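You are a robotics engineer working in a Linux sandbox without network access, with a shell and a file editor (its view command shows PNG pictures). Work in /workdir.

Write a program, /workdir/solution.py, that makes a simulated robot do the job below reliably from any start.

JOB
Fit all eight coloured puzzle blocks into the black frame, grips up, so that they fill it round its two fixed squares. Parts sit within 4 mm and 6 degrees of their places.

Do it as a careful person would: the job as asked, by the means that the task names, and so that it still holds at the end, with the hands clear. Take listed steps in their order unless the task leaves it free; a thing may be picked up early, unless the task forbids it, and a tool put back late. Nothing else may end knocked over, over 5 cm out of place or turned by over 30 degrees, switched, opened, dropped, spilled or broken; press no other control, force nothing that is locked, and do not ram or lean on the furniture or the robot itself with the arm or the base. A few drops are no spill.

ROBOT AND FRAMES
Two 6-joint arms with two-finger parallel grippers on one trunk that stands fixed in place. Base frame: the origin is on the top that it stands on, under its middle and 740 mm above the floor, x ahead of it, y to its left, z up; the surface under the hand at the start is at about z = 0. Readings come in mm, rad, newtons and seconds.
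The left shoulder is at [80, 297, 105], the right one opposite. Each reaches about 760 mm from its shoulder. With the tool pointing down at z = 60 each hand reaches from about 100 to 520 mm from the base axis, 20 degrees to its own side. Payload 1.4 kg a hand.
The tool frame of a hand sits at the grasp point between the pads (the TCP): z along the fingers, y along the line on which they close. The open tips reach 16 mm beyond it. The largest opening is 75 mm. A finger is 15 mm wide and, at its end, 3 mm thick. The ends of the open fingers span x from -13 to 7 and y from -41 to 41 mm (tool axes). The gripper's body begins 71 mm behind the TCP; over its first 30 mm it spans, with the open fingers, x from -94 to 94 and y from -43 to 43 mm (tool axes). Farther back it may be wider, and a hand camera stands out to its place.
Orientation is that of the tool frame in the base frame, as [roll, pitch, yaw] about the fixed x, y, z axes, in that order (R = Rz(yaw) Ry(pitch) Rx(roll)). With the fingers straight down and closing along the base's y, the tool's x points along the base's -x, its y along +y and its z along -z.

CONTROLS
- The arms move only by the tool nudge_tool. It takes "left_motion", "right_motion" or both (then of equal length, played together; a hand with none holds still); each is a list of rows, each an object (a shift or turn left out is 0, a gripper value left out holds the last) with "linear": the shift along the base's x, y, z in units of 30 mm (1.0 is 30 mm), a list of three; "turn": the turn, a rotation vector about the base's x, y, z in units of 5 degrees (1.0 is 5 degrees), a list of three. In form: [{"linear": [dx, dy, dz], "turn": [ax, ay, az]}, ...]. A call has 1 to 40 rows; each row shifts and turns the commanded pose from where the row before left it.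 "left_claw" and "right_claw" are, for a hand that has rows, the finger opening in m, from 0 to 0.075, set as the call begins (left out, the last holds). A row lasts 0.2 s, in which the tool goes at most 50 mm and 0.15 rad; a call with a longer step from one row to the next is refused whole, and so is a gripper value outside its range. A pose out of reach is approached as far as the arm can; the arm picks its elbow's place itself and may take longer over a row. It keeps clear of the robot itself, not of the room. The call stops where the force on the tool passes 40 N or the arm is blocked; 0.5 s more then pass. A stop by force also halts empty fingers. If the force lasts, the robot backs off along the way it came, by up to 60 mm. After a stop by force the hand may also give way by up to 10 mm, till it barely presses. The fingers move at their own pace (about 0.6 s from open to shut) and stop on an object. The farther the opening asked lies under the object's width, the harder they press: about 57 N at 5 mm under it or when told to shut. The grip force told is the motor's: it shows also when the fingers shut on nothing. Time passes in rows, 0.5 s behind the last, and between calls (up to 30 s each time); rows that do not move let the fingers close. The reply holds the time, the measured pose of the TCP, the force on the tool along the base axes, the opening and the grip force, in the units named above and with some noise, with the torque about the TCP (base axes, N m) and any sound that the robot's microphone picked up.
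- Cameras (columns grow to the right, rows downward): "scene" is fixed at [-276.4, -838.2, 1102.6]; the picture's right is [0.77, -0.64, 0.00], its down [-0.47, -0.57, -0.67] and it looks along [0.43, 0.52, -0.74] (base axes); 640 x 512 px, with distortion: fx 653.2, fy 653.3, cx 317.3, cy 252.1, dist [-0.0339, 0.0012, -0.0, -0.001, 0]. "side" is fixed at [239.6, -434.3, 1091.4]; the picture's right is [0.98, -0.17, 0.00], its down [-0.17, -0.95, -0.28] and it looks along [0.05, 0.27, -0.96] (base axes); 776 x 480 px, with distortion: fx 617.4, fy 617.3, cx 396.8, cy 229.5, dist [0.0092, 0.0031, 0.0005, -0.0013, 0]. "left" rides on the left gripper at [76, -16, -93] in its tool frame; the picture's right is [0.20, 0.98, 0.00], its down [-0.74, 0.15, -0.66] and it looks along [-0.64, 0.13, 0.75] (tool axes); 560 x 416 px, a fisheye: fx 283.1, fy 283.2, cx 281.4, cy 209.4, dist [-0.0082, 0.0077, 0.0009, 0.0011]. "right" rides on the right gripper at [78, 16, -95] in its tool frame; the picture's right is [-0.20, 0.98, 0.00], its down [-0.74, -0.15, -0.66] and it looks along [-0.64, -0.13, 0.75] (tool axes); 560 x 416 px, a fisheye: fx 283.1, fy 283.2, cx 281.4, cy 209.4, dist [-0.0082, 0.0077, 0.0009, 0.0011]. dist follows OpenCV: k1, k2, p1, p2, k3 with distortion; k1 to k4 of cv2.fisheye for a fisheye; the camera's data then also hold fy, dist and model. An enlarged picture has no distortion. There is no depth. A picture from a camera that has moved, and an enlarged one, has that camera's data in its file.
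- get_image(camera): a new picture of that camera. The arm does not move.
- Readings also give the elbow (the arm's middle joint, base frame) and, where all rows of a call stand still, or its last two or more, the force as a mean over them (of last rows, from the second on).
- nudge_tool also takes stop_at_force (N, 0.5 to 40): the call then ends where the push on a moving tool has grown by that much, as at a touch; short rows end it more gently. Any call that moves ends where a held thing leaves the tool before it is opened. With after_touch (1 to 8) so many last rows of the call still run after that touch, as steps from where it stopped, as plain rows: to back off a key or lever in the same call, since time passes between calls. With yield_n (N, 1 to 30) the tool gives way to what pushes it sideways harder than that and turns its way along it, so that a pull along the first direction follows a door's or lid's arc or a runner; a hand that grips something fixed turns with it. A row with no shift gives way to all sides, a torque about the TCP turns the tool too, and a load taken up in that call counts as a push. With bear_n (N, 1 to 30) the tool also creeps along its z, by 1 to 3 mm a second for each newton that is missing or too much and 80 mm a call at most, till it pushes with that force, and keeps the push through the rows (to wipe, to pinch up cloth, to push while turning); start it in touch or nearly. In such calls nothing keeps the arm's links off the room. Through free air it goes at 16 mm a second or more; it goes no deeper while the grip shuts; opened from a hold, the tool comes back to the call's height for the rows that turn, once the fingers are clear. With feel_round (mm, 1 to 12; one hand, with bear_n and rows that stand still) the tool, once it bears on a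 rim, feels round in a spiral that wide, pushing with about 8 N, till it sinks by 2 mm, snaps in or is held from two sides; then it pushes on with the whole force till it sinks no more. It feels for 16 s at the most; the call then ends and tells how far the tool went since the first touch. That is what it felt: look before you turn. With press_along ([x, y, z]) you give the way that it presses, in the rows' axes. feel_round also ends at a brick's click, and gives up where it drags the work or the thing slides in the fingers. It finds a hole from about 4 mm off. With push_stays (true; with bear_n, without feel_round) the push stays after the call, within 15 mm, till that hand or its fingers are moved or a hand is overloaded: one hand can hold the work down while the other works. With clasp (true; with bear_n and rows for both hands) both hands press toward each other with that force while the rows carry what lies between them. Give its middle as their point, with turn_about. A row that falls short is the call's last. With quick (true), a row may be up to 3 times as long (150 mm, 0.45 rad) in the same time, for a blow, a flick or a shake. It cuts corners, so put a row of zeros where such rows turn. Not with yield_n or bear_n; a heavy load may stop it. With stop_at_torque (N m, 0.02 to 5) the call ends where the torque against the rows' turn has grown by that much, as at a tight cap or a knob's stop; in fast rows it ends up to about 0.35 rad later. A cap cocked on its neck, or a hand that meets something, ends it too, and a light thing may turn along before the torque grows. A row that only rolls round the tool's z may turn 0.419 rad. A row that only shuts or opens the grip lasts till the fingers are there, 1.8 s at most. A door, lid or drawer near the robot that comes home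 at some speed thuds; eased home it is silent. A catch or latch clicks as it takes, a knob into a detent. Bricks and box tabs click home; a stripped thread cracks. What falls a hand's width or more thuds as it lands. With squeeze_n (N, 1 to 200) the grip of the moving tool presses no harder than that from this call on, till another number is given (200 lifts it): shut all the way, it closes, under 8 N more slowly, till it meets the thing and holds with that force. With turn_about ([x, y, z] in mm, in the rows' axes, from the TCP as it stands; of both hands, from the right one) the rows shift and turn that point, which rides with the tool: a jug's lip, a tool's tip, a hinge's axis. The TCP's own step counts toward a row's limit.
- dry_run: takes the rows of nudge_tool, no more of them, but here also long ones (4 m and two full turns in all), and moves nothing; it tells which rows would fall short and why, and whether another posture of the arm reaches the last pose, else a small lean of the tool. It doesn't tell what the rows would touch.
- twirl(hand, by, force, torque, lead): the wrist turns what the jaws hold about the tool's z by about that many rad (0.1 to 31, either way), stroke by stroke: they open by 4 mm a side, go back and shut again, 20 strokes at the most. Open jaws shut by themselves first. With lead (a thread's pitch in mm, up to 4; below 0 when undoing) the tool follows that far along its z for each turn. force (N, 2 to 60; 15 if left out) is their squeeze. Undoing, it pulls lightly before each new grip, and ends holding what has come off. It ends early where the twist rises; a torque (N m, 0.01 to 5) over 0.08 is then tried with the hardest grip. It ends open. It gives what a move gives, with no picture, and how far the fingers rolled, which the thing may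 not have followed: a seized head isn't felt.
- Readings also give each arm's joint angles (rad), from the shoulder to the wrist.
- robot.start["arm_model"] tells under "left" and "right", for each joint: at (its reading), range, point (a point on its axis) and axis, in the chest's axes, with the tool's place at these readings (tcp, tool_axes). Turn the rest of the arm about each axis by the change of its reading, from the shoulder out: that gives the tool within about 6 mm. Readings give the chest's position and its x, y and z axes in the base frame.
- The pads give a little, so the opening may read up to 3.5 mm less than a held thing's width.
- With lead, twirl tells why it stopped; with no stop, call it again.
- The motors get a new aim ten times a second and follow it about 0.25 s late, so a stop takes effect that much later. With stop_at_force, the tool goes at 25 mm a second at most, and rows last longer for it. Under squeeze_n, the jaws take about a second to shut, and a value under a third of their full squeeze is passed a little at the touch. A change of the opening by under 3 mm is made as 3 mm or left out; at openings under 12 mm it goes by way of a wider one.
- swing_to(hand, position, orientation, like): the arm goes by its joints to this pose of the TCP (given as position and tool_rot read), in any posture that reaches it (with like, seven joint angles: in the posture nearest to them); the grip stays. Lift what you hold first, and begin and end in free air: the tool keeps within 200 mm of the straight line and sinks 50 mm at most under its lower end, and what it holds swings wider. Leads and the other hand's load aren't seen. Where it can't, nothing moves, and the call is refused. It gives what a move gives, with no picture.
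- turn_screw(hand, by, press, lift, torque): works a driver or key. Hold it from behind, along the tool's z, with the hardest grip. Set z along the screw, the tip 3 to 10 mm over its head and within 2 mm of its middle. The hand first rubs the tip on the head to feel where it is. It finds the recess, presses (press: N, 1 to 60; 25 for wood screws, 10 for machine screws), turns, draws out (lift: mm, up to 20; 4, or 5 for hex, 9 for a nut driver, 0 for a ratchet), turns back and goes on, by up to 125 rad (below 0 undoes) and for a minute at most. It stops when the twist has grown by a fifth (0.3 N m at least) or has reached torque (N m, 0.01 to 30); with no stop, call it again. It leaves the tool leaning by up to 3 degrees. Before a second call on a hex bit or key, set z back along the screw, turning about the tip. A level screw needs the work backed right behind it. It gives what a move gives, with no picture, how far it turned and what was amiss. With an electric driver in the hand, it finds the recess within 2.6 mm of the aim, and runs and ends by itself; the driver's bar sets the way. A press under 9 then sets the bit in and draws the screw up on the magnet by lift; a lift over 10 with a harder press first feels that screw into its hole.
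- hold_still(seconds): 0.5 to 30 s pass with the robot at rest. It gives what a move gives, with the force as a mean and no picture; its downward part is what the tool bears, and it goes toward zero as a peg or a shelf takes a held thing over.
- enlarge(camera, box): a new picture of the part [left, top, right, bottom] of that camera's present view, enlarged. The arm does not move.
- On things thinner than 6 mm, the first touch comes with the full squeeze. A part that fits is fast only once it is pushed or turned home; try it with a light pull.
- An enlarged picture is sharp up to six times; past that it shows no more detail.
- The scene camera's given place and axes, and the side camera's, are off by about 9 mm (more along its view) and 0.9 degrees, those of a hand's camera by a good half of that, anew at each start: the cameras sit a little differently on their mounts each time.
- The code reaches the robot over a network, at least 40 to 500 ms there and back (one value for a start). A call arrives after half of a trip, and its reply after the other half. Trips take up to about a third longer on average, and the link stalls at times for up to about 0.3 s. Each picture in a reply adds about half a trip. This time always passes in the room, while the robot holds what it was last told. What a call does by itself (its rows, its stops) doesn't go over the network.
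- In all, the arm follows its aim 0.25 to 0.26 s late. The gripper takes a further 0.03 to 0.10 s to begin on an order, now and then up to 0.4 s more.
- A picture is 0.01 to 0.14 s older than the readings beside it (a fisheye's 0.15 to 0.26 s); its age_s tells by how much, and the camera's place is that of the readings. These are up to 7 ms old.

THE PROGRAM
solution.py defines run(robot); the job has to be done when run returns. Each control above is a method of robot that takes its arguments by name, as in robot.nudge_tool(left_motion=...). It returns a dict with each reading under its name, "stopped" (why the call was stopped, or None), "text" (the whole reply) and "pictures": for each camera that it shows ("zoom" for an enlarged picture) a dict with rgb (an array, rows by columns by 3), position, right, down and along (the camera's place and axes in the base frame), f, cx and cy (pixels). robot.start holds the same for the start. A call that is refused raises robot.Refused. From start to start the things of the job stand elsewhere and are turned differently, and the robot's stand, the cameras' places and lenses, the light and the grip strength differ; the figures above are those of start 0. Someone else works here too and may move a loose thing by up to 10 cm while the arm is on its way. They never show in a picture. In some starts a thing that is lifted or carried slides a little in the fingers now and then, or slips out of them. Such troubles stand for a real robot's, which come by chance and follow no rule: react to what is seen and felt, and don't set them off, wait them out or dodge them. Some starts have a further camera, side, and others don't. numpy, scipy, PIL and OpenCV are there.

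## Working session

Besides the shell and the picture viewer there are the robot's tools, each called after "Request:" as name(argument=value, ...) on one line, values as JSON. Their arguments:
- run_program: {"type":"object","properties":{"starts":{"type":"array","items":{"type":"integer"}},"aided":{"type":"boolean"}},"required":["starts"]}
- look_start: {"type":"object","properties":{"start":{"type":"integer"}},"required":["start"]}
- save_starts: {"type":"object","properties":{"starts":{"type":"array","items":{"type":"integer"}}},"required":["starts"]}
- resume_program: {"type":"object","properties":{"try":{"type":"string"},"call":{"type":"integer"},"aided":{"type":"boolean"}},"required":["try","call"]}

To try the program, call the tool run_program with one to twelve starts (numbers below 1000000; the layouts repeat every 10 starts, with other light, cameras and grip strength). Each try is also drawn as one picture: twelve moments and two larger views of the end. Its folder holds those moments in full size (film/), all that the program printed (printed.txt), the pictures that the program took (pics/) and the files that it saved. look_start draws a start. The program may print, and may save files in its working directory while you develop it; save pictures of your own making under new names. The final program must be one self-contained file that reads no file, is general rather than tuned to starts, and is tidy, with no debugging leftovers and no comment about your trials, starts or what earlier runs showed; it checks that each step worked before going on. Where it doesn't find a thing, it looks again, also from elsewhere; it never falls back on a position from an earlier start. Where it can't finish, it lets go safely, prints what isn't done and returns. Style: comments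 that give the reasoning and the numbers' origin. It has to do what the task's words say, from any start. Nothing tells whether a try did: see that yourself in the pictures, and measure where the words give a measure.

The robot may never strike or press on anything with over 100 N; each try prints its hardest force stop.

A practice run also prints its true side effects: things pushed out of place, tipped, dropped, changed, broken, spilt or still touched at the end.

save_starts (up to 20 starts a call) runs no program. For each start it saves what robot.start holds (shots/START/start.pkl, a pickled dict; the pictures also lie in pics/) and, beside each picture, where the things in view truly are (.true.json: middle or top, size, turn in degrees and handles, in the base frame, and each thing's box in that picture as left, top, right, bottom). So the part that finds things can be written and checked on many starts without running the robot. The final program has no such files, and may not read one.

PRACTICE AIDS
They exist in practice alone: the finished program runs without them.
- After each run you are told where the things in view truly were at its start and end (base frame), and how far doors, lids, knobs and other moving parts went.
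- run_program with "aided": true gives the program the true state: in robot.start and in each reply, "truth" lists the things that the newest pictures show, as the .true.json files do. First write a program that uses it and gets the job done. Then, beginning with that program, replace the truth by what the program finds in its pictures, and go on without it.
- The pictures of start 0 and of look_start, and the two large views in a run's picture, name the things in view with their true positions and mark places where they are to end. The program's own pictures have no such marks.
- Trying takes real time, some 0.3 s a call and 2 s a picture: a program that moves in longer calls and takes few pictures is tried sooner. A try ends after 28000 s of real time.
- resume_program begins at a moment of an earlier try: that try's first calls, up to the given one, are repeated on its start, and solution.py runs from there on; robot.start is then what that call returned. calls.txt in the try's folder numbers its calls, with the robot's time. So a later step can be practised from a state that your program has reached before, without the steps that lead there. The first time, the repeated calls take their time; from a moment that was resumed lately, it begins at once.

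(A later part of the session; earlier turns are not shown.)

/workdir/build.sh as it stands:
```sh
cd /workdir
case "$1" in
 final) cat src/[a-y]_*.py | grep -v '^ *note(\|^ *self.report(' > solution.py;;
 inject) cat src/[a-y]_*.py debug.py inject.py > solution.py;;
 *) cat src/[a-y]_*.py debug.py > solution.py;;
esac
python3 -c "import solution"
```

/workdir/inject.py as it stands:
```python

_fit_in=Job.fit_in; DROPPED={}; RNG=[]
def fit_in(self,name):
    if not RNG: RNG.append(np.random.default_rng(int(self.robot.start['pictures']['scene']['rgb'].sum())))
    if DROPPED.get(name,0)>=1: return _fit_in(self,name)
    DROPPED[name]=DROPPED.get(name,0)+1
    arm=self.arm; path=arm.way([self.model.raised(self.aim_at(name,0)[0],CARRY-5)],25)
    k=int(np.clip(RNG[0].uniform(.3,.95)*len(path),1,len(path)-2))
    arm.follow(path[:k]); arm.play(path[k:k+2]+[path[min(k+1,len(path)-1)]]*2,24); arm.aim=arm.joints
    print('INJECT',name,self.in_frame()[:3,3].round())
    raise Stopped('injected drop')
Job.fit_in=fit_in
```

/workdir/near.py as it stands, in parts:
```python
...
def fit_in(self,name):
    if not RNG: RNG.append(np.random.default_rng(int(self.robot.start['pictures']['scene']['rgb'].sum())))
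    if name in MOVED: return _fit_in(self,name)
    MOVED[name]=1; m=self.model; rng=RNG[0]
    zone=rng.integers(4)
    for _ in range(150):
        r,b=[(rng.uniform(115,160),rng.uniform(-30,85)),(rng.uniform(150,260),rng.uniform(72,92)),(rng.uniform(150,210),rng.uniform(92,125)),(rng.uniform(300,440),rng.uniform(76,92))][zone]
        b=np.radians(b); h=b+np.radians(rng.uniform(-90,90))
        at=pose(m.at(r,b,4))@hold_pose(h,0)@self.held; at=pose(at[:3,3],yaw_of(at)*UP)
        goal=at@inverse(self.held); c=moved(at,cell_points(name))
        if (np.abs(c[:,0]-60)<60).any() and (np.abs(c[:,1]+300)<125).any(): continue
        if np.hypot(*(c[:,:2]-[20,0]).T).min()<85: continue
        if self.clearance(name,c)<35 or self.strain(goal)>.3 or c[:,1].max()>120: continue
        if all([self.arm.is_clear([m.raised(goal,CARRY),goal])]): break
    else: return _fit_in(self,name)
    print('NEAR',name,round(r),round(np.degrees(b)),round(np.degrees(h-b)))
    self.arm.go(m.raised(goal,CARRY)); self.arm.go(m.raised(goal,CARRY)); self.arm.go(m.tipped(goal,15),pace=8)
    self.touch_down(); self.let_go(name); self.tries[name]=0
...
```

```bash
cd /workdir; sed -i 's/zone=rng.integers(4)/zone=rng.integers(5)/; s/(rng.uniform(300,440),rng.uniform(76,92))\]/(rng.uniform(300,440),rng.uniform(76,92)),(rng.uniform(400,470),rng.uniform(52,78))]/' near.py; cat src/[a-y]_*.py debug.py near.py > solution.py; python3 -c "import solution"
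```

```text
(no output)
```

Request:
run_program(starts=[78,76,105,73], aided=true)

```text
start 78: the program ran to its end; ended at 1382 s after 699 calls; force stops 0; side effects: none; picture: runs/034_start78/film.png
truly, at the start (base frame, mm): puzzle block middle [156.0, 32.0, 22.0], turned -57.0 degrees; puzzle block middle [344.0, -22.0, 22.0], turned -122.0 degrees; puzzle block middle [255.0, -315.0, 22.0], turned 69.0 degrees; puzzle block middle [125.0, -73.0, 22.0], turned -149.0 degrees; puzzle block middle [474.0, -136.0, 22.0], turned 10.0 degrees; puzzle block middle [549.0, -417.0, 22.0], turned 81.0 degrees; puzzle block middle [197.0, -180.0, 22.0], turned 100.0 degrees; puzzle block middle [355.0, -400.0, 22.0], turned 136.0 degrees; puzzle frame middle [378.0, -237.0, 16.0], turned -45.0 degrees; puzzle board middle [378.0, -237.0, 7.0], turned -45.0 degrees; orange t-shirt middle [307.0, 210.0, 35.0], its own corners (two of the hem, then the upper outer ends) [[247.0, 164.0, 2.0], [295.0, 227.0, 2.0], [392.0, 148.0, 1.0], [209.0, 229.0, 1.0]], the middle of its top edge [412.0, 229.0, 2.0], 17% lying open; green t-shirt middle [828.0, -309.0, 38.0], its own corners (two of the hem, then the upper outer ends) [[884.0, -333.0, 2.0], [820.0, -321.0, 1.0], [771.0, -227.0, 1.0], [852.0, -259.0, 1.0]], the middle of its top edge [812.0, -285.0, 64.0], 16% lying open
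truly, at the end (base frame, mm): puzzle block middle [358.0, -187.0, 27.0], turned -44.0 degrees; puzzle block middle [387.0, -201.0, 27.0], turned 135.0 degrees; puzzle block middle [422.0, -222.0, 27.0], turned -45.0 degrees; puzzle block middle [436.0, -251.0, 27.0], turned -45.0 degrees; puzzle block middle [345.0, -215.0, 27.0], turned -45.0 degrees; puzzle block middle [373.0, -258.0, 27.0], turned -45.0 degrees; puzzle block middle [387.0, -286.0, 27.0], turned -45.0 degrees; puzzle block middle [345.0, -257.0, 27.0], turned -45.0 degrees; puzzle frame middle [379.0, -237.0, 16.0], turned -45.0 degrees; puzzle board middle [378.0, -237.0, 7.0], turned -45.0 degrees; orange t-shirt middle [307.0, 210.0, 35.0], its own corners (two of the hem, then the upper outer ends) [[247.0, 164.0, 2.0], [295.0, 227.0, 2.0], [392.0, 148.0, 1.0], [209.0, 229.0, 1.0]], the middle of its top edge [412.0, 229.0, 2.0], 17% lying open
All eight blocks are in the frame. #699 [149]

start 76: the program ran to its end; ended at 1646 s after 843 calls; force stops 0; side effects: none; picture: runs/034_start76/film.png
truly, at the start (base frame, mm): puzzle block middle [157.0, 27.0, 21.0], turned -26.0 degrees; puzzle block middle [385.0, -23.0, 22.0], turned 158.0 degrees; puzzle block middle [508.0, -384.0, 22.0], turned 22.0 degrees; puzzle block middle [122.0, -88.0, 22.0], turned 120.0 degrees; puzzle block middle [582.0, -170.0, 22.0], turned -5.0 degrees; puzzle block middle [562.0, -435.0, 22.0], turned 45.0 degrees; puzzle block middle [303.0, 25.0, 22.0], turned -108.0 degrees; puzzle block middle [666.0, -311.0, 22.0], turned -79.0 degrees; orange t-shirt middle [341.0, 247.0, 34.0], its own corners (two of the hem, then the upper outer ends) [[283.0, 199.0, 2.0],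 [330.0, 263.0, 2.0], [427.0, 183.0, 1.0], [244.0, 264.0, 1.0]], the middle of its top edge [449.0, 267.0, 2.0], 18% lying open; puzzle frame middle [414.0, -202.0, 16.0], turned -45.0 degrees; puzzle board middle [414.0, -202.0, 7.0], turned -45.0 degrees
truly, at the end (base frame, mm): puzzle block middle [392.0, -151.0, 27.0], turned -45.0 degrees; puzzle block middle [420.0, -165.0, 27.0], turned 135.0 degrees; puzzle block middle [456.0, -186.0, 27.0], turned -45.0 degrees; puzzle block middle [470.0, -214.0, 27.0], turned -45.0 degrees; puzzle block middle [378.0, -179.0, 27.0], turned -45.0 degrees; puzzle block middle [407.0, -222.0, 27.0], turned -45.0 degrees; puzzle block middle [421.0, -251.0, 27.0], turned -44.0 degrees; puzzle block middle [379.0, -222.0, 27.0], turned -44.0 degrees; puzzle frame middle [414.0, -201.0, 16.0], turned -45.0 degrees; orange t-shirt middle [341.0, 247.0, 34.0], its own corners (two of the hem, then the upper outer ends) [[283.0, 199.0, 2.0], [330.0, 263.0, 2.0], [427.0, 183.0, 1.0], [244.0, 264.0, 1.0]], the middle of its top edge [449.0, 267.0, 2.0], 18% lying open; puzzle board middle [414.0, -201.0, 7.0], turned -45.0 degrees
Setback with the orange block: the robot itself is in the arm's way #45 [7]
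Setback with the orange block: the robot itself is in the arm's way #50 [7]
Setback with the orange block: it is no longer where it was #66 [12]
All eight blocks are in the frame. #842 [164]

start 105: the program ran to its end; ended at 1629 s after 904 calls; force stops 0; side effects: none; picture: runs/034_start105/film.png
truly, at the start (base frame, mm): puzzle block middle [193.0, -18.0, 22.0], turned 66.0 degrees; puzzle block middle [484.0, -158.0, 22.0], turned -9.0 degrees; puzzle block middle [537.0, -400.0, 22.0], turned -137.0 degrees; puzzle block middle [72.0, -140.0, 21.0], turned -94.0 degrees; puzzle block middle [563.0, -236.0, 22.0], turned -65.0 degrees; puzzle block middle [557.0, -488.0, 22.0], turned -1.0 degrees; puzzle block middle [208.0, -247.0, 22.0], turned -69.0 degrees; puzzle block middle [626.0, -320.0, 22.0], turned 109.0 degrees; orange t-shirt middle [307.0, 210.0, 35.0], its own corners (two of the hem, then the upper outer ends) [[247.0, 164.0, 2.0], [295.0, 227.0, 2.0], [392.0, 148.0, 1.0], [209.0, 229.0, 1.0]], the middle of its top edge [412.0, 229.0, 2.0], 17% lying open; puzzle frame middle [378.0, -237.0, 16.0], turned -45.0 degrees; puzzle board middle [378.0, -237.0, 7.0], turned -45.0 degrees
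truly, at the end (base frame, mm): puzzle block middle [358.0, -187.0, 27.0], turned -45.0 degrees; puzzle block middle [386.0, -202.0, 27.0], turned -45.0 degrees; puzzle block middle [421.0, -224.0, 27.0], turned -46.0 degrees; puzzle block middle [435.0, -252.0, 27.0], turned -46.0 degrees; puzzle block middle [344.0, -217.0, 27.0], turned -45.0 degrees; puzzle block middle [372.0, -259.0, 27.0], turned -45.0 degrees; puzzle block middle [386.0, -287.0, 27.0], turned -45.0 degrees; puzzle block middle [344.0, -259.0, 27.0], turned -45.0 degrees; puzzle frame middle [378.0, -237.0, 16.0], turned -45.0 degrees; puzzle board middle [378.0, -237.0, 7.0], turned -45.0 degrees; orange t-shirt middle [307.0, 210.0, 35.0], its own corners (two of the hem, then the upper outer ends) [[247.0, 164.0, 2.0], [295.0, 227.0, 2.0], [392.0, 148.0, 1.0], [209.0, 229.0, 1.0]], the middle of its top edge [412.0, 229.0, 2.0], 17% lying open
Setback with the purple block: the fingers do not get to its grip #263 [32]
All eight blocks are in the frame. #904 [154]

start 73: the program ran to its end; ended at 1310 s after 639 calls; force stops 0; side effects: none; picture: runs/034_start73/film.png
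truly, at the start (base frame, mm): puzzle block middle [361.0, 164.0, 20.0], turned -172.0 degrees; puzzle block middle [401.0, -45.0, 22.0], turned 95.0 degrees; puzzle block middle [258.0, -390.0, 22.0], turned 167.0 degrees; puzzle block middle [290.0, 140.0, 22.0], turned 101.0 degrees; puzzle block middle [291.0, -51.0, 22.0], turned 171.0 degrees; puzzle block middle [291.0, -489.0, 22.0], turned -120.0 degrees; puzzle block middle [156.0, -177.0, 22.0], turned -22.0 degrees; puzzle block middle [405.0, -493.0, 22.0], turned 69.0 degrees; puzzle frame middle [300.0, -185.0, 16.0], turned -90.0 degrees; puzzle board middle [300.0, -185.0, 7.0], turned -90.0 degrees; orange t-shirt middle [566.0, 181.0, 35.0], its own corners (two of the hem, then the upper outer ends) [[491.0, 191.0, 2.0], [569.0, 202.0, 2.0], [582.0, 77.0, 1.0], [510.0, 264.0, 1.0]], the middle of its top edge [653.0, 121.0, 2.0], 17% lying open; green t-shirt middle [567.0, -554.0, 38.0], its own corners (two of the hem, then the upper outer ends) [[589.0, -611.0, 2.0], [553.0, -556.0, 1.0], [585.0, -456.0, 1.0], [620.0, -536.0, 1.0]], the middle of its top edge [572.0, -526.0, 64.0], 16% lying open
truly, at the end (base frame, mm): puzzle block middle [321.0, -134.0, 27.0], turned -90.0 degrees; puzzle block middle [331.0, -164.0, 27.0], turned -90.0 degrees; puzzle block middle [341.0, -205.0, 27.0], turned -89.0 degrees; puzzle block middle [331.0, -235.0, 27.0], turned -90.0 degrees; puzzle block middle [291.0, -144.0, 27.0], turned -90.0 degrees; puzzle block middle [281.0, -195.0, 27.0], turned -89.0 degrees; puzzle block middle [271.0, -225.0, 27.0], turned -90.0 degrees; puzzle block middle [262.0, -174.0, 27.0], turned -90.0 degrees; puzzle frame middle [301.0, -185.0, 16.0], turned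 -90.0 degrees; puzzle board middle [300.0, -185.0, 7.0], turned -90.0 degrees; orange t-shirt middle [566.0, 181.0, 35.0], its own corners (two of the hem, then the upper outer ends) [[491.0, 191.0, 2.0], [569.0, 202.0, 2.0], [582.0, 77.0, 1.0], [510.0, 264.0, 1.0]], the middle of its top edge [653.0, 121.0, 2.0], 17% lying open
All eight blocks are in the frame. #639 [137]
```

```bash
cd /workdir; grep -v "inch\|dry" runs/034_start76/notes.txt | sed -n 18,50p | cut -c1-200; echo; grep -n "Setback" runs/034_start105/notes.txt; grep -v " dry " runs/034_start105/notes.txt | grep -B32 -A8 "Setback" | cut -c1-200; grep -h "NEAR\|TEXT" runs/034_*/notes.txt | cut -c1-160
```

```text
take 7 [0.57 2.92 1.1  0.   0.16 0.45] #21
at grip [-0.06 -0.13 -0.11  0.41  1.12  0.03] #26
gripped 11.80 #27
      go [ 1.47 -7.89 -7.8   3.35 -0.62  3.42] [ 1.47  0.25  3.32 -0.4   0.58 -0.08] #28
   [7] close ora 0.93/176
held [-0.4   0.12  0.03 -0.    0.23 -0.22] #29
NEAR orange 427 71 -23
      go [ -2.43  -0.67  -2.24 -15.8    2.23   4.77] [ 4.61 -0.43  0.02  0.24  1.05 -0.4 ] #32
      go [ -1.9   -0.71  -1.45 -15.8    3.7    0.31] [ 4.44 -0.15 -0.15  0.15  1.04 -0.11] #33
      go [-1.88 -3.49  6.82  2.69  2.36 -3.01] [-1.46  1.97  0.06 -0.25 -0.27  0.06] #34
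      go [  0.67 -31.42  -4.24  -2.18  -0.85  -0.52] [ 3.32 -1.88 13.59  0.81  2.    0.09] #42
      go [  36.94 -173.06  -44.82  103.51    7.31 -350.95] [-5.79  0.47 83.27  0.97  6.48 22.1 ] #44
Setback with the orange block: the robot itself is in the arm's way
      go [  1.31 -76.2    2.26  -1.68  -0.4   -2.4 ] [ 4.91 -2.78 30.29  1.51  4.04  0.27] #47
      go [-887.9  -477.27  383.11  -27.21    9.29 -341.52] [100.79 341.75  68.23  -4.92   7.5  -30.86] #50
Setback with the orange block: the robot itself is in the arm's way
      go [ -1.34 -54.26   2.61  -5.44  -1.23   1.85] [ 4.8  -1.63 21.51  1.15  3.05 -0.15] #52
      go [ 0.49 -9.67  3.28 -7.13 -2.71  5.43] [ 1.02 -0.86  2.15  0.16  0.77 -0.28] #55
   [8] inspect 1.00 fra 1.00/293
   [9] close fra 0.98/461
      go [  1.8   -0.66   3.03 -10.85   7.5   -6.52] [ 1.98  0.8  -0.86 -0.41  0.48  0.47] #58
   [10] inspect 0.97 ora 0.97/146
   [11] close ora 0.85/199
BLOCK orange [188.26 109.45   1.24   0.09   0.02   2.43] True 6.00 [1.22 0.73 1.18 1.15 1.54 0.36] #64
      go [-1.06  0.49 -7.04  3.67 -3.65  1.05] [ 0.97 -0.62  1.48  0.24  0.09 -0.11] #65
   [12] close ora 0.00/214
Setback with the orange block: it is no longer where it was
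      go [  0.69 -11.44   0.28   1.71  -3.03  -0.07] [ 0.34 -1.16  4.61  0.36  0.44  0.06] #68
      go [-2.05 -7.65 -1.01 -6.88  3.95  2.2 ] [ 2.01  1.26  2.39 -0.25  0.89 -0.24] #70
   [13] inspect 0.98 fra 0.98/198
   [14] close fra 0.97/437
      go [ 3.47 -4.79  7.26 -7.97  4.35 -7.29] [ 0.49 -0.37  0.02 -0.21  0.31  0.61] #73
   [15] inspect 0.95 ora 0.95/223

290:Setback with the purple block: the fingers do not get to its grip
      go [  2.12   6.   -15.8    5.51   1.06   2.84] [-0.09 -2.1   1.12  0.21  0.14 -0.04] #231
      go [ 1.55 -3.67  5.8  -7.14 -2.7   0.55] [-0.88 -0.98  0.25  0.33 -0.04  0.06] #232
      go [ 1.1   0.98 -0.57  2.71 -3.94 -3.37] [-1.32  0.3  -0.09 -0.08 -0.27  0.26] #233
      inch [ 0.   44.97  0.   -0.    0.   -0.  ] [ 4.4  21.07 12.8  12.14  9.6  11.6 ] #233
      inch [ 0.   43.81  0.   -0.   -0.   -0.  ] [ 4.4  28.7  12.8  12.14  9.6  11.6 ] #234
      inch [ 0.   31.85  0.    0.   -3.08 -0.  ] [ 4.4  22.58 12.8  12.14  9.6  11.6 ] #235
      inch [ 0.   31.13  0.   -0.   -2.7  -4.29] [ 4.4  32.76 12.8  12.14  8.37 11.6 ] #236
      inch [ 0.   31.01  0.    0.   -3.92 -4.35] [ 4.4  38.33 12.8  12.14  8.59 12.24] #237
      go [-1.25 -6.64 -7.5  -1.69 -1.37 -2.97] [ 1.25 -2.15  4.71  0.87  0.27  0.1 ] #240
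      go [ 3.8  -5.27  0.8  -0.6   0.46 -3.15] [ 0.42 -1.38  1.87  0.05  0.29  0.38] #241
   [29] inspect 0.96 pur 0.96/184
   [30] close pur 0.89/239
BLOCK purple [303.98  94.09   1.19  -0.01   0.17  -0.24] True 12.00 [ 0.96  0.89  0.9   1.24  1.35 -0.34] #246
      go [ -4.24   2.91 -10.     1.39  -0.16  -3.29] [ 1.36  2.44  1.29 -0.16  0.34  0.03] #247
   [31] close pur 0.90/185
take 35 [4.44 3.05 2.84 0.26 0.61 0.  ] #248
      go [-2.37  5.79 -1.97  1.08 -0.09 -0.79] [-0.88  1.35 -1.76  0.07 -0.23 -0.15] #250
   [32] close pur 0.89/190
take 7 [0.29 1.51 1.48 0.02 0.29 0.29] #251
      inch [ 0.   19.18  0.   -2.77  7.71  0.  ] [ 4.4  20.82 12.8  13.89  9.6  11.6 ] #251
      inch [ 0.   18.6   0.   -1.91  6.16  0.  ] [ 4.4  31.22 12.8  13.21 11.45 11.6 ] #252
      inch [ 0.   -0.    0.   -1.56  1.97  0.  ] [ 4.4  17.3  12.8  14.27  9.13 11.6 ] #253
      inch [ 0.   -0.    0.   -0.    3.34  0.  ] [ 4.4  17.3  12.8  13.84  9.06 11.6 ] #254
      inch [ 0.   -0.    0.   -2.62  4.65  5.54] [ 4.4  17.3  12.8  13.84 14.88 11.6 ] #255
      inch [ 0.   -3.62  0.    0.   -0.    0.  ] [ 4.4  17.3  12.8  12.54 12.96 14.88] #256
      inch [ 0.   -3.36  0.    0.   -0.    5.25] [ 4.4  22.74 12.8  12.54 12.96 14.88] #257
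      inch [ 0.   -3.19  0.    0.   -0.    0.  ] [ 4.4  27.13 12.8  12.54 12.96 16.5 ] #258
      inch [ 0.   -3.01  0.    0.    0.    0.  ] [ 4.4  31.12 12.8  12.54 12.96 16.5 ] #259
      inch [ 0.   -2.48  0.    1.92 -0.    0.  ] [ 4.4  36.76 12.8  12.54 12.96 16.5 ] #260
      inch [ 0.    0.    0.   -5.05  0.    0.  ] [ 4.4  38.03 12.8   8.68 12.96 16.5 ] #261
      inch [ 0.    4.54  0.   -0.    0.    0.  ] [ 4.4  38.03 12.8  14.96 12.96 16.5 ] #262
at grip [ 2.22 -0.43  6.17  0.3   0.92  0.04] #263
Setback with the purple block: the fingers do not get to its grip
      go [ 0.46 -9.86  0.69 -4.11 -0.34 -0.9 ] [ 2.27 -0.38  3.81 -0.22  0.7   0.24] #265
      go [-2.08 -5.12  1.34 -2.76  0.25 -0.95] [ 0.34  0.71  1.06 -0.03  0.37 -0.06] #267
   [33] inspect 0.86 fra 0.86/195
   [34] close fra 0.90/356
      go [ 2.47 -4.8   2.1  -4.45  9.8  11.83] [ 0.94  0.07  1.26 -0.51  0.4  -0.54] #270
   [35] inspect 0.95 pur 0.95/186
   [36] close pur 0.89/238
BLOCK purple [304.04  94.12   0.94  -0.01   0.17  -0.24] True 12.00 [0.94 0.93 0.84 1.39 1.62 1.18] #274
NEAR orange 149 59 69
NEAR purple 462 58 -73
NEAR red 401 79 48
NEAR green 240 73 -1
NEAR blue 377 83 2
NEAR yellow 128 -7 -67
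NEAR white 231 75 -10
NEAR teal 192 77 -51
TEXT 1 ["left joints allow a turn about the tool's z of: [2.094, -2.094]"]
NEAR purple 402 86 25
NEAR blue 385 77 26
NEAR white 429 69 36
NEAR yellow 157 47 -43
NEAR teal 241 79 17
NEAR green 418 59 72
NEAR orange 419 66 77
NEAR red 379 77 -63
TEXT 1 ["left joints allow a turn about the tool's z of: [2.269, -1.92]"]
NEAR orange 427 71 -23
NEAR red 404 71 -5
NEAR purple 377 80 -80
NEAR green 151 94 70
NEAR blue 182 74 -63
NEAR white 324 77 26
NEAR yellow 412 66 80
NEAR teal 442 53 -54
NEAR purple 194 118 45
NEAR blue 403 54 26
NEAR orange 131 -20 90
NEAR teal 169 82 -43
NEAR red 352 79 49
NEAR green 354 79 -35
NEAR yellow 161 109 85
NEAR white 364 77 29
```

```bash
cd /workdir; cp -r src src_v8; sh build.sh final; awk 'length>120{print FILENAME": "FNR": "length}' solution.py; grep -n "note(\|report(\|pickle\|open(" solution.py; python3 -m pyflakes solution.py 2>/dev/null; wc -l solution.py; sed -n 1,210p solution.py
```

```text
1516 solution.py
"""Fits the eight puzzle blocks into the black frame, with the right arm.

The blocks have under a millimetre of play, while the arm's readings are off by several millimetres and degrees.
So nothing is placed by readings alone. Solid models of the parts are fitted to the edges in the hand camera's
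pictures; that tells how a block stands to the fingers and to the frame, and the readings only carry it over
short moves.

1. Find where the hand's camera sits, by the fingertips.
2. Find the frame and its two fixed squares, and solve the puzzle for them.
3. For each block: find it and take it by its grip. Where no hold reaches both the block and its place, set it
   down nearer and take it anew. Line it up over its hole, sink it, let go, and look whether it is seated.
4. With the hand clear, look over all eight.

A step that fails its check raises Setback: the hand backs off, and frame and block are looked for afresh.
Lengths are in mm and angles in rad.
"""
import contextlib
import copy
import itertools

import cv2
import numpy as np
from scipy.optimize import least_squares
from scipy.spatial import cKDTree
from scipy.spatial.transform import Rotation

# ---------------------------------------------------------------- the parts
# Their shapes, sizes and colours were measured in the cameras' pictures.
CELL, COLUMNS, ROWS = 20.0, 7, 6  # the frame's grid: eight blocks of five cells and two fixed squares make 42
GAP = 0.41  # each part stays this far inside its cells, so neighbours have twice as much play
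# Heights over a block's underside: of its sides' lower and upper edge, its top, and its grip's top.
FOOT, THICK, TOP, TALL = 1.3, 10.6, 11.25, 27.45
CHAMFER, GRIP = 0.45, 6.3  # the width of the chamfer round its top, and half that of its square grip
WALL, RIM, BEVEL = 9.95, 11.05, 1.35  # the frame's wall: thickness, height, and the lead-in along its inner edge
BOARD = np.array([335.0, 140.0])  # half the length and width of the board; the frame is held in its middle
BOARD_Z, FLOOR_Z = 8.0, 13.0  # the heights of the board and of the frame's floor over the table
# Each block's cells as seen from above, with its grip on (0, 0).
SHAPES = {
    "red": [(0, 0), (-1, 0), (1, 0), (2, 0), (0, 1)],
    "orange": [(0, 0), (-1, 0), (1, 0), (-1, 1), (1, 1)],
    "yellow": [(0, 0), (0, 1), (-1, -1), (0, -1), (1, -1)],
    "green": [(0, 0), (-1, 0), (1, 0), (1, 1), (-1, -1)],
    "teal": [(0, 0), (1, 0), (2, 0), (0, -1), (-1, -1)],
    "blue": [(0, 0), (-1, 0), (1, 0), (0, -1), (1, -1)],
    "purple": [(0, 0), (0, 1), (0, -1), (-1, -1), (-2, -1)],
    "white": [(0, 0), (1, 0), (-1, 0), (-2, 0), (1, -1)],
}
HUES = {"red": 2, "orange": 23, "yellow": 48, "green": 108, "teal": 175, "blue": 212, "purple": 268}  # degrees
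UP = np.array([0.0, 0.0, 1.0])


# ---------------------------------------------------------------- rigid poses (4 x 4)
def pose(shift=(0, 0, 0), turn=(0, 0, 0)):
    """A pose from a shift and a rotation vector."""
    T = np.eye(4)
    T[:3, :3] = cv2.Rodrigues(np.array(turn, float))[0]
    T[:3, 3] = shift
    return T


def inverse(T):
    out = np.eye(4)
    out[:3, :3] = T[:3, :3].T
    out[:3, 3] = -T[:3, :3].T @ T[:3, 3]
    return out


def moved(T, points):
    return np.asarray(points) @ T[:3, :3].T + T[:3, 3]


def turn_of(T):
    return Rotation.from_matrix(T[:3, :3]).as_rotvec()


def six(T):
    """A pose's shift and rotation vector."""
    return np.r_[T[:3, 3], turn_of(T)]


def yaw_of(T):
    return np.arctan2(T[1, 0] - T[0, 1], T[0, 0] + T[1, 1])


def tilt_of(T):
    return np.arccos(np.clip(T[2, 2], -1, 1))


def unit(v):
    return v / (np.linalg.norm(v, axis=-1, keepdims=True) + 1e-12)


# ---------------------------------------------------------------- solid models
def rectangle(x, y, half_x, half_y):
    return np.array([[x - half_x, y - half_y], [x + half_x, y - half_y],
                     [x + half_x, y + half_y], [x - half_x, y + half_y]])


def outline(cells, inset):
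    """The corners of a block's outline, anticlockwise, so far inside its cells."""
    after = {}  # for each corner on the outline the next one, in half cells
    for x, y in cells:
        for dx, dy in ((0, -1), (1, 0), (0, 1), (-1, 0)):
            if (x + dx, y + dy) not in cells:
                after[2 * x + dx + dy, 2 * y + dy - dx] = (2 * x + dx - dy, 2 * y + dy + dx)
    ring = [min(after)]
    while after[ring[-1]] != ring[0]:
        ring.append(after[ring[-1]])
    ring = np.array(ring, float)
    way = np.sign(np.roll(ring, -1, 0) - ring)
    inward = np.c_[-way[:, 1], way[:, 0]]
    corners = ring * CELL / 2 + inset * (inward + np.roll(inward, 1, 0))
    return corners[(way != np.roll(way, 1, 0)).any(1)]


def ring_edges(corners, z, face=1, spare=1.5):
    """Samples round a level ring: point, direction and the normals of the two faces that meet there.

    face is -1 for a ring under its side; spare is left free at each corner."""
    out = []
    for corner, side in zip(corners, np.roll(corners, -1, 0) - corners):
        length, way = np.linalg.norm(side), np.r_[unit(side), 0]
        out += [(np.r_[corner, z] + s * way, way, face * UP, np.cross(way, UP))
                for s in np.linspace(spare, length - spare, 7 * round(length / CELL))]
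    return out


def post_edges(corners, low, high):
    """The same for the upright edges at a ring's corners."""
    normals = np.cross(np.c_[unit(np.roll(corners, -1, 0) - corners), np.zeros(len(corners))], UP)
    return [((*corner, z), UP, normals[i], normals[i - 1])
            for i, corner in enumerate(corners) for z in np.linspace(low, high, 6)[1:-1]]


class Solid:
    """Edge samples to fit a part by, boxes that tell what it hides, and points inside it that show its colour."""

    def __init__(self, name, edges, boxes, core=()):
        self.name, self.core = name, np.reshape(core, (-1, 3))
        self.points, self.ways, self.first, self.second = np.array(edges, float).transpose(1, 0, 2)
        self.boxes = np.array(boxes, float)
        self.corners = np.array([list(itertools.product(*box.T)) for box in self.boxes])

    def crossed(self, points, eye):
        """Whether each line of sight meets the solid before its point, and whether behind it."""
        step = eye - points
        step = 1 / np.where(np.abs(step) < 1e-9, 1e-9, step)
        enter, leave = -np.inf, np.inf
        for k in range(3):
            a, b = ((self.boxes[:, side, k, None] - points[:, k]) * step[:, k] for side in (0, 1))
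            enter, leave = np.maximum(enter, np.minimum(a, b)), np.minimum(leave, np.maximum(a, b))
        met = leave > enter
        return (met & (leave > 0) & (enter < 1)).any(0), (met & (leave <= 0)).any(0)


def cell_points(name):
    """The middles of a block's cells, on its underside."""
    return np.array([(CELL * x, CELL * y, 0) for x, y in SHAPES[name]])


def block_solid(name):
    """A block; its origin is under the middle of its grip."""
    cells = SHAPES[name]
    # Its boxes are the largest rectangles of cells. They overlap, so no line of sight slips through between two.
    spans = [(a, b) for a in cells for b in cells if a != b and a[0] <= b[0] and a[1] <= b[1]
             and all((x, y) in cells for x in range(a[0], b[0] + 1) for y in range(a[1], b[1] + 1))]
    spans = [(a, b) for a, b in spans
             if not any((c, d) != (a, b) and min(*np.subtract(a, c), *np.subtract(d, b)) >= 0 for c, d in spans)]
    body, grip = outline(cells, GAP), rectangle(0, 0, GRIP, GRIP)
    edges = ring_edges(body, FOOT, -1) + post_edges(body, FOOT, THICK)
    edges += ring_edges(grip, TOP) + ring_edges(grip, TALL) + post_edges(grip, TOP, TALL)
    boxes = [[(-GRIP, -GRIP, TOP), (GRIP, GRIP, TALL)]]
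    for inset, top in ((GAP, THICK), (GAP + CHAMFER, TOP)):
        half = CELL / 2 - inset
        edges += ring_edges(outline(cells, inset), top)
        boxes += [[(*(CELL * np.array(a) - half), FOOT), (*(CELL * np.array(b) + half), top)] for a, b in spans]
    core = [(CELL * x + dx, CELL * y + dy, THICK - 2) for x, y in cells for dx in (-4, 4) for dy in (-4, 4)]
    return Solid(name, edges, boxes, core)


def cell_centre(cell):
    return CELL * (np.array(cell, float) - [(COLUMNS - 1) / 2, (ROWS - 1) / 2])


def frame_solid(fixed):
    """The frame with the given fixed squares; its origin is in the middle of its floor."""
    x, y = COLUMNS * CELL / 2 + GAP, ROWS * CELL / 2 + GAP
    X, Y, half = x + WALL, y + WALL, CELL / 2 - GAP
    inner, outer, side = rectangle(0, 0, x, y)[::-1], rectangle(0, 0, X, Y), RIM - BEVEL
    edges = ring_edges(inner, 0, -1) + ring_edges(inner, side)
    edges += ring_edges(rectangle(0, 0, x + BEVEL, y + BEVEL)[::-1], RIM)
    # The outer edges are left out near the corners, where the board's black stops touch them.
    edges += ring_edges(outer, 0, -1, spare=22) + ring_edges(outer, RIM, spare=22)
    boxes = []
    for inset, top in ((0, side), (BEVEL, RIM)):
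        boxes += [[(-X, -Y, 0), (-x - inset, Y, top)], [(x + inset, -Y, 0), (X, Y, top)],
                  [(-X, -Y, 0), (X, -y - inset, top)], [(-X, y + inset, 0), (X, Y, top)]]
        for centre in map(cell_centre, fixed):
            boxes.append([(*(centre - half + inset), 0), (*(centre + half - inset), top)])
            edges += ring_edges(rectangle(*centre, half - inset, half - inset), top)
    for centre in map(cell_centre, fixed):
        square = rectangle(*centre, half, half)
        edges += ring_edges(square, 0, -1) + post_edges(square, 0, side)
    return Solid("frame", edges, boxes)


BLOCKS = {name: block_solid(name) for name in SHAPES}


# ---------------------------------------------------------------- pictures
```

```bash
cd /workdir; sed -n 208,466p solution.py; cat src/f_plan.py
```

```text
# ---------------------------------------------------------------- pictures
class View:
    """A picture with its lens model and the camera's pose as the robot gives it."""

    def __init__(self, picture):
        self.rgb = picture["rgb"].astype(np.float32)
        self.size = np.array(self.rgb.shape[1::-1])
        self.focal = np.array([picture["f"], picture.get("fy", picture["f"])])
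        self.centre = np.array([picture["cx"], picture["cy"]])
        self.fisheye = picture.get("model") == "fisheye"
        self.dist = np.array(picture.get("dist", np.zeros(4)))
        self.pose = pose(picture["position"])
        axes = np.array([picture["right"], picture["down"], picture["along"]]).T
        self.pose[:3, :3] = Rotation.from_matrix(axes).as_matrix()
        self.masked = np.zeros(self.rgb.shape[:2], np.uint8)  # pixels that show the hand or nothing
        self.maps = {}

    def bend(self, square):
        """OpenCV's radial distortion. The tangential terms stay under a pixel and are left out."""
        k = self.dist
        return 1 + square * (k[0] + square * (k[1] + self.fisheye * square * (k[2] + square * k[3])))

    def project(self, points):
        """Pixels of points given in the camera's frame."""
        if self.fisheye:
            radius = np.hypot(points[..., :1], points[..., 1:2]) + 1e-9
            flat = points[..., :2] * np.arctan2(radius, points[..., 2:]) / radius
        else:
            flat = np.clip(points[..., :2] / np.maximum(points[..., 2:], 1e-3), -3, 3)
        return flat * self.bend((flat ** 2).sum(-1, keepdims=True)) * self.focal + self.centre

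    def shows(self, pixels, margin=0):
        inside = ((pixels >= margin) & (pixels <= self.size - 1 - margin)).all(-1)
        x, y = np.moveaxis(np.clip(pixels, 0, self.size - 1).round().astype(int), -1, 0)
        return inside & (self.masked[y, x] == 0)

    def likeness(self, name):
        """For each pixel, from about 0 to 1, how much it looks like the named part."""
        if not self.maps:
            smooth = cv2.GaussianBlur(self.rgb, (0, 0), 0.7)
            hue, saturation, value = cv2.split(cv2.cvtColor(smooth / 255, cv2.COLOR_RGB2HSV))
            # Brightness is taken against that of the grey table and board, so the exposure does not matter.
            plain = (saturation < 0.35) & (value > 0.22) & (self.masked == 0)
            level = np.median(value[plain]) if plain.any() else 0.5
            self.maps = {"hue": hue, "value": value / level, "saturation": saturation,
                         "vivid": ramp(saturation, 0.3, 0.55) * ramp(saturation * value / level, 0.08, 0.2)}
        if name not in self.maps:
            value, vivid = self.maps["value"], self.maps["vivid"]
            if name == "frame":
                found = ramp(value, 0.7, 0.45) * (1 - vivid)  # colourless, and about half as light or less
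            elif name == "white":
                found = np.log(value * (1 - self.maps["saturation"]) + 0.2)  # only its steps count, in any light
            else:
                def away(hue):
                    return np.abs((self.maps["hue"] - hue + 180) % 360 - 180)
                # A colour cast shifts the hues, so a pixel goes to the nearest one, up to 30 degrees away.
                rival = np.min([away(hue) for other, hue in HUES.items() if other != name], 0)
                found = vivid * ramp(rival - away(HUES[name]), -4, 4) * ramp(away(HUES[name]), 35, 25)
            self.maps[name] = found.astype(np.float32)
        return self.maps[name]


def ramp(x, zero, one):
    return np.clip((x - zero) / (one - zero), 0, 1)


def sample(image, pixels):
    return cv2.remap(image, np.float32(pixels), None, cv2.INTER_LINEAR, borderMode=cv2.BORDER_REPLICATE)


# ---------------------------------------------------------------- fitting solids to edges
# The least and the most by which a pose is taken to be off once its outline fits, along and about its axes.
SCATTER = [0.7, 0.7, 0.4, 0.004, 0.004, 0.01], [2, 2, 2, 0.025, 0.025, 0.025]


class Body:
    """A solid at a pose, with the spread (shift and turn along its own axes) that the pose may be off."""

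    def __init__(self, solid, at, spread=None, held=False):
        self.solid, self.at, self.expected, self.spread = solid, at.copy(), at.copy(), spread
        self.held = held  # a held body moves with the camera
        self.seen = self.support = self.score = 0  # its edge samples in view, and two measures of fit from 0 to 1


def visible_edges(view, camera, body, bodies, margin):
    """A body's edge samples that the picture shows: indices, pixels, outward normals, and which are outline."""
    solid, T = body.solid, inverse(camera) @ body.at
    lifted = solid.points + 0.03 * (solid.first + solid.second)  # just clear of the solid's own boxes
    hidden, backed = solid.crossed(lifted, inverse(T)[:3, 3])
    index = np.flatnonzero(~hidden & view.shows(view.project(moved(T, solid.points)), margin))
    for other in bodies:
        if other is not body and len(index):
            back = inverse(other.at)
            index = index[~other.solid.crossed(moved(back @ body.at, lifted[index]), moved(back, camera[:3, 3]))[0]]
    points = solid.points[index]
    pixels = view.project(moved(T, points))
    along = unit(view.project(moved(T, points + 0.1 * solid.ways[index])) - pixels)
    normals = along[:, ::-1] * [1, -1]
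    away = solid.second[index] + np.where(backed[index, None], -1, 1) * solid.first[index]
    normals *= np.sign(((view.project(moved(T, points + 0.1 * away)) - pixels) * normals).sum(1, keepdims=True))
    return index, pixels, normals, ~backed[index]


def colour_share(view, camera, body, bodies):
    """How much of a block's inside has its colour, as far as the picture shows it."""
    points = moved(body.at, body.solid.core)
    pixels = view.project(moved(inverse(camera), points))
    shown = view.shows(pixels)
    for other in bodies:
        if other is not body and shown.any():
            back = inverse(other.at)
            shown &= ~other.solid.crossed(moved(back, points), moved(back, camera[:3, 3]))[0]
    if shown.sum() < 3:
        return 1.0
    colour = view.likeness(body.solid.name)
    if body.solid.name == "white":
        colour = (1 - view.maps["vivid"]) * (1 - view.likeness("frame"))
    return sample(colour, pixels[None, shown]).mean()


def steps_across(image, pixels, normals, reach):
    """How much the image falls outward across each edge sample, at offsets half a pixel apart."""
    offsets = np.arange(-reach - 1.25, reach + 1.3, 0.5)
    line = pixels[:, None] + normals[:, None] * offsets[:, None]
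    beside = (normals[:, ::-1] * [1.2, -1.2])[:, None]
    profile = (sample(image, line - beside) + sample(image, line) + sample(image, line + beside)) / 3
    return offsets[:-3] + 0.75, profile[:, :-3] - profile[:, 3:]


def nearest_peaks(offsets, steps, expected, width):
    """The clearest step near each expected offset: where it is, and how strong."""
    peaks = steps[:, 1:-1] * ((steps[:, 1:-1] >= steps[:, 2:]) & (steps[:, 1:-1] > steps[:, :-2]))
    apart = np.abs(offsets[1:-1] - np.reshape(expected, (-1, 1))) / width
    peaks = peaks * (apart <= 1)
    best, rows = (peaks * np.exp(-apart ** 2)).argmax(1), np.arange(len(steps))
    before, top, after = (steps[rows, best + k] for k in range(3))
    shift = np.clip(0.25 * (before - after) / np.minimum(before - 2 * top + after, -1e-9), -0.5, 0.5)
    return offsets[best + 1] + shift, peaks[rows, best]


def pixel_slopes(view, T, points, normals):
    """How far edge samples move across themselves in the picture, with their body's pose and with the camera's."""
    seen = moved(T, points)
    slope = np.array([((view.project(seen + 0.01 * axis) - view.project(seen)) * normals).sum(1)
                      for axis in np.eye(3)]).T * 100
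    own = slope @ T[:3, :3]
    return np.c_[own, np.cross(points, own), -slope, -np.cross(seen, slope)]


def consensus(offsets, steps, slopes):
    """The offsets at which one change of pose puts most edge samples on a step.

    Left to itself, a fit settles on whichever of several parallel edges lies nearest, so many fits
    are run side by side from scattered poses. The slopes are scaled to the pose's spread."""
    table = np.array([nearest_peaks(offsets, steps, offset, 8) for offset in offsets[::2]])
    changes = np.random.default_rng(0).normal(size=(150, 6)) * np.linspace(0, 1.5, 150)[:, None]
    for scale in (5, 3, 2, 1.4, 1, 1):  # pixels: how far off a step may lie and still count
        expected = changes @ slopes.T
        rows = np.clip(np.rint(expected - offsets[0]), 0, len(table) - 1).astype(int)
        found, strength = np.moveaxis(table[rows, :, np.arange(len(slopes))], -1, 0)
        weight = np.sqrt(ramp(strength, 4, 60)) / (1 + ((found - expected) / scale) ** 2)
        normal = (slopes.T * weight[:, None]) @ slopes + np.eye(6) * scale ** 2
        changes = np.linalg.solve(normal, ((weight * found) @ slopes)[..., None])[..., 0]
    return expected[np.argmax(weight.sum(1) - 0.5 * (changes ** 2).sum(1))]


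def match_edges(view, camera, bodies, reach, coarse):
    """Pairs each body's visible edge samples with places in the picture, up to `reach` pixels off.

    Coarse matching follows only the outline in the part's own colour, which nothing else is mistaken
    for. Fine matching takes every edge, save those that have another too close beside them."""
    edges = [visible_edges(view, camera, body, bodies, 3) for body in bodies]
    all_pixels, all_normals = (np.concatenate([e[k] for e in edges]) for k in (1, 2))
    # The upper edge of a block's chamfer is faint: it gives way to the lower one where they merge.
    faint = [body.solid.points[edge[0], 2] == TOP for body, edge in zip(bodies, edges)]
    tree, all_faint = cKDTree(all_pixels), np.concatenate(faint)
    matches = []
    for body, (index, pixels, normals, rim), own_faint in zip(bodies, edges, faint):
        # The white block's outline is lost against the board; the edge of its top stands out from its sides.
        keep = body.solid.points[index, 2] == THICK if body.solid.name == "white" else rim
        if len(index) and not coarse:
            near = np.minimum(tree.query(pixels, 8, distance_upper_bound=8)[1], len(all_pixels) - 1)
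            apart = all_pixels[near] - pixels[:, None]
            across = np.abs((apart * normals[:, None]).sum(2))
            parallel = np.abs((all_normals[near] * normals[:, None]).sum(2)) > 0.9
            rival = parallel & (all_faint[near] <= own_faint[:, None])
            # Steps are taken over a pixel and a half, so edges under three pixels apart blur into one.
            keep = ~(rival & (across > 0.3) & (across < 3) & (np.linalg.norm(apart, axis=2) < 8)).any(1)
        index, pixels, normals = index[keep], pixels[keep], normals[keep]
        offset = weight = np.zeros(0)
        if len(index) and coarse:
            offsets, steps = steps_across(view.likeness(body.solid.name), pixels, normals, reach)
            offset, strength = nearest_peaks(offsets, np.maximum(steps, 0), 0, reach)
            weight = ramp(strength, 0.08, 0.3)
        elif len(index):
            offsets, steps = steps_across(view.rgb, pixels, normals, reach)
            steps, expected = np.linalg.norm(steps, axis=2), 0
            if reach > 3:
                spread = np.clip(0 if body.spread is None else body.spread, *SCATTER)
                slopes = pixel_slopes(view, inverse(camera) @ body.at, body.solid.points[index], normals)
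                expected = consensus(offsets, steps, slopes[:, :6] * spread)
            offset, strength = nearest_peaks(offsets, steps, expected, min(reach, 3))
            weight = ramp(strength, 4, 25)  # levels of 255; the grain alone makes steps of about 4
        matches.append((index, pixels + normals * offset[:, None], normals, weight))
    return matches


def support(ways, met):
    """The share of edge samples that met an edge.

    A part that is off along its length still meets most, but none across, so each direction needs its share."""
    along = np.abs(ways[:, :2])
    return min(met.sum() / max(len(met), 1), 1.6 * ((met @ along + 4) / (along.sum(0) + 4)).min())


def refine(view, bodies, reaches, camera=None, camera_spread=None, coarse=False):
    """Moves the bodies that have a spread, and the camera if it has one, till the edges fit. Returns the camera.

    For each search length in pixels, the edges are matched anew and followed by three robust Gauss-Newton steps."""
    camera = expected = view.pose if camera is None else camera
    size = 6 * len(bodies) + 6
    for reach in reaches:
        matches = match_edges(view, camera, bodies, reach, coarse)
        for round_ in range(3):
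            scale = 0.3 * reach / (1 + round_ * (0.5 if coarse else 0.2 * reach))
            normal, pull = np.zeros((size, size)), np.zeros(size)
            for k, (body, (index, found, normals, weight)) in enumerate(zip(bodies, matches)):
                T, points = inverse(camera) @ body.at, body.solid.points[index]
                miss = ((found - view.project(moved(T, points))) * normals).sum(1)
                J = pixel_slopes(view, T, points, normals)
                J[:, 6:] *= not body.held
                # Neighbouring samples err alike, so each counts as if it were a pixel or more off.
                w = weight / (1 + (miss / scale) ** 2) / max(1, scale) ** 2
                rows = np.r_[6 * k:6 * k + 6, size - 6:size]
                normal[np.ix_(rows, rows)] += J.T @ (J * w[:, None])
                pull[rows] += J.T @ (w * miss)
                body.seen = len(index)
                body.support = support(body.solid.ways[index], (np.abs(miss) < 1) & (weight > 0.1))
            priors = [(body.spread, inverse(body.expected) @ body.at) for body in bodies]
            for k, (spread, off) in enumerate([*priors, (camera_spread, inverse(expected) @ camera)]):
                rows = np.arange(6 * k, 6 * k + 6)
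                stiffness = 1e12 if spread is None else 1 / np.square(spread)
                normal[rows, rows] += stiffness
                pull[rows] -= stiffness * six(off)
            steps = np.linalg.solve(normal, pull).reshape(-1, 6)
            ride = camera @ pose(steps[-1, :3], steps[-1, 3:]) @ inverse(camera)
            camera = camera @ pose(steps[-1, :3], steps[-1, 3:])
            for body, step in zip(bodies, steps):
                body.at = body.at @ pose(step[:3], step[3:])
                if body.held:
                    body.at, body.expected = ride @ body.at, ride @ body.expected
    for body in bodies:
        # The blocks' edges are much alike, and an empty hole has some of them, too.
        if not coarse and colour_share(view, camera, body, bodies) < 0.45:
            body.support = 0
    return camera



# ---------------------------------------------------------------- the puzzle
def turned(cells, quarters):
    for _ in range(quarters % 4):
        cells = [(-y, x) for x, y in cells]
    return cells


def exact_cover(free, names):
    """For each block its grip's cell, quarter turns and cells, so that together they fill the free cells."""
    if not names:
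        return None if free else {}
    first = min(free)
    for name, quarters in itertools.product(names, range(4)):
        shape = turned(SHAPES[name], quarters)
        x, y = np.subtract(first, min(shape))
        cells = {(x + dx, y + dy) for dx, dy in shape}
        rest = exact_cover(free - cells, [n for n in names if n != name]) if cells <= free else None
        if rest is not None:
            return {name: ((x, y), quarters, cells), **rest}
    return None


class Puzzle:
    """The places of the blocks in the frame, and the room that is left between them."""

    def __init__(self, fixed, cover):
        self.solid = frame_solid(fixed)
        self.places = {name: pose([*cell_centre(cell), 0], quarters * np.pi / 2 * UP)
                       for name, (cell, quarters, _) in cover.items()}
        self.middles = {name: cell_centre(list(cells)).mean(0) for name, (_, _, cells) in cover.items()}
        owners = {cell: name for name, (_, _, cells) in cover.items() for cell in cells}
        # One row for each end of each cell side on a block's outline: the block, its neighbour, where, which way.
        self.joins = [(name, owners.get((x + dx, y + dy)),
                       cell_centre((x + dx / 2 + end * dy, y + dy / 2 + end * dx)), (dx, dy))
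                      for (x, y), name in owners.items() for dx, dy in ((1, 0), (0, 1), (-1, 0), (0, -1))
                      for end in (-0.47, 0.47) if owners.get((x + dx, y + dy)) != name]

    def offset(self, name, at):
        """How far a block is from its place: x and y of its middle, and its turn."""
        shift, middle = at @ inverse(self.places[name]), np.r_[self.middles[name], 0]
        return np.r_[(moved(shift, middle) - middle)[:2], yaw_of(shift)]

    def shifted(self, name, offset, z):
        """A block's level pose at an offset from its place, and at a height over the floor."""
        middle = np.r_[self.middles[name], 0]
        return pose(middle + [*offset[:2], z], offset[2] * UP) @ pose(-middle) @ self.places[name]

    def gaps(self, offsets):
        """The gap in mm at each join, for the given offsets of all blocks."""
        def shift(name, point):
            if name is None:
                return np.zeros(2)
            (x, y), offset = point - self.middles[name], offsets[name]
            return offset[:2] + offset[2] * np.array([-y, x])
        return np.array([2 * GAP + (shift(other, point) - shift(name, point)) @ way
                         for name, other, point, way in self.joins])

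    def best_offset(self, name, placed):
        """The offset that leaves the most room for this block and for those still to come.

        Each gap costs more as it narrows, by a factor of e for each GAP; a turn counts at a radius of 30 mm."""
        known = {other: self.offset(other, at) for other, at in placed.items() if other != name}
        free = [other for other in self.places if other not in known]
        scale = np.tile([1, 1, 1 / 30], len(free))

        def gaps(x):
            return self.gaps({**known, **dict(zip(free, (x * scale).reshape(-1, 3)))})
        base = gaps(0 * scale)
        slopes = np.array([gaps(x) - base for x in np.eye(len(scale))]).T
        x = least_squares(lambda x: np.exp(np.minimum(-(base + slopes @ x) / (2 * GAP), 20)), 0 * scale).x
        return (x * scale).reshape(-1, 3)[free.index(name)]


# ---------------------------------------------------------------- holding a block
PAD = np.array([-1.0, 0.0, 9.5])  # the middle of the pads' last 13 mm, in the tool's frame


def hold_pose(heading, lean):
    """The tool's pose in the frame of a block whose grip it holds.

    The tips stay 5 mm over the block's top (2 mm at a lean); lying on it, they would drag it along as they open.
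    A hand that has to lean far is short of reach, and takes the grip up to 4 mm less deep."""
    return pointing((TOP + 11.5) * UP, heading, lean) @ pose(-PAD - 4 * ramp(lean, 0.7, 0.95) * UP)
```

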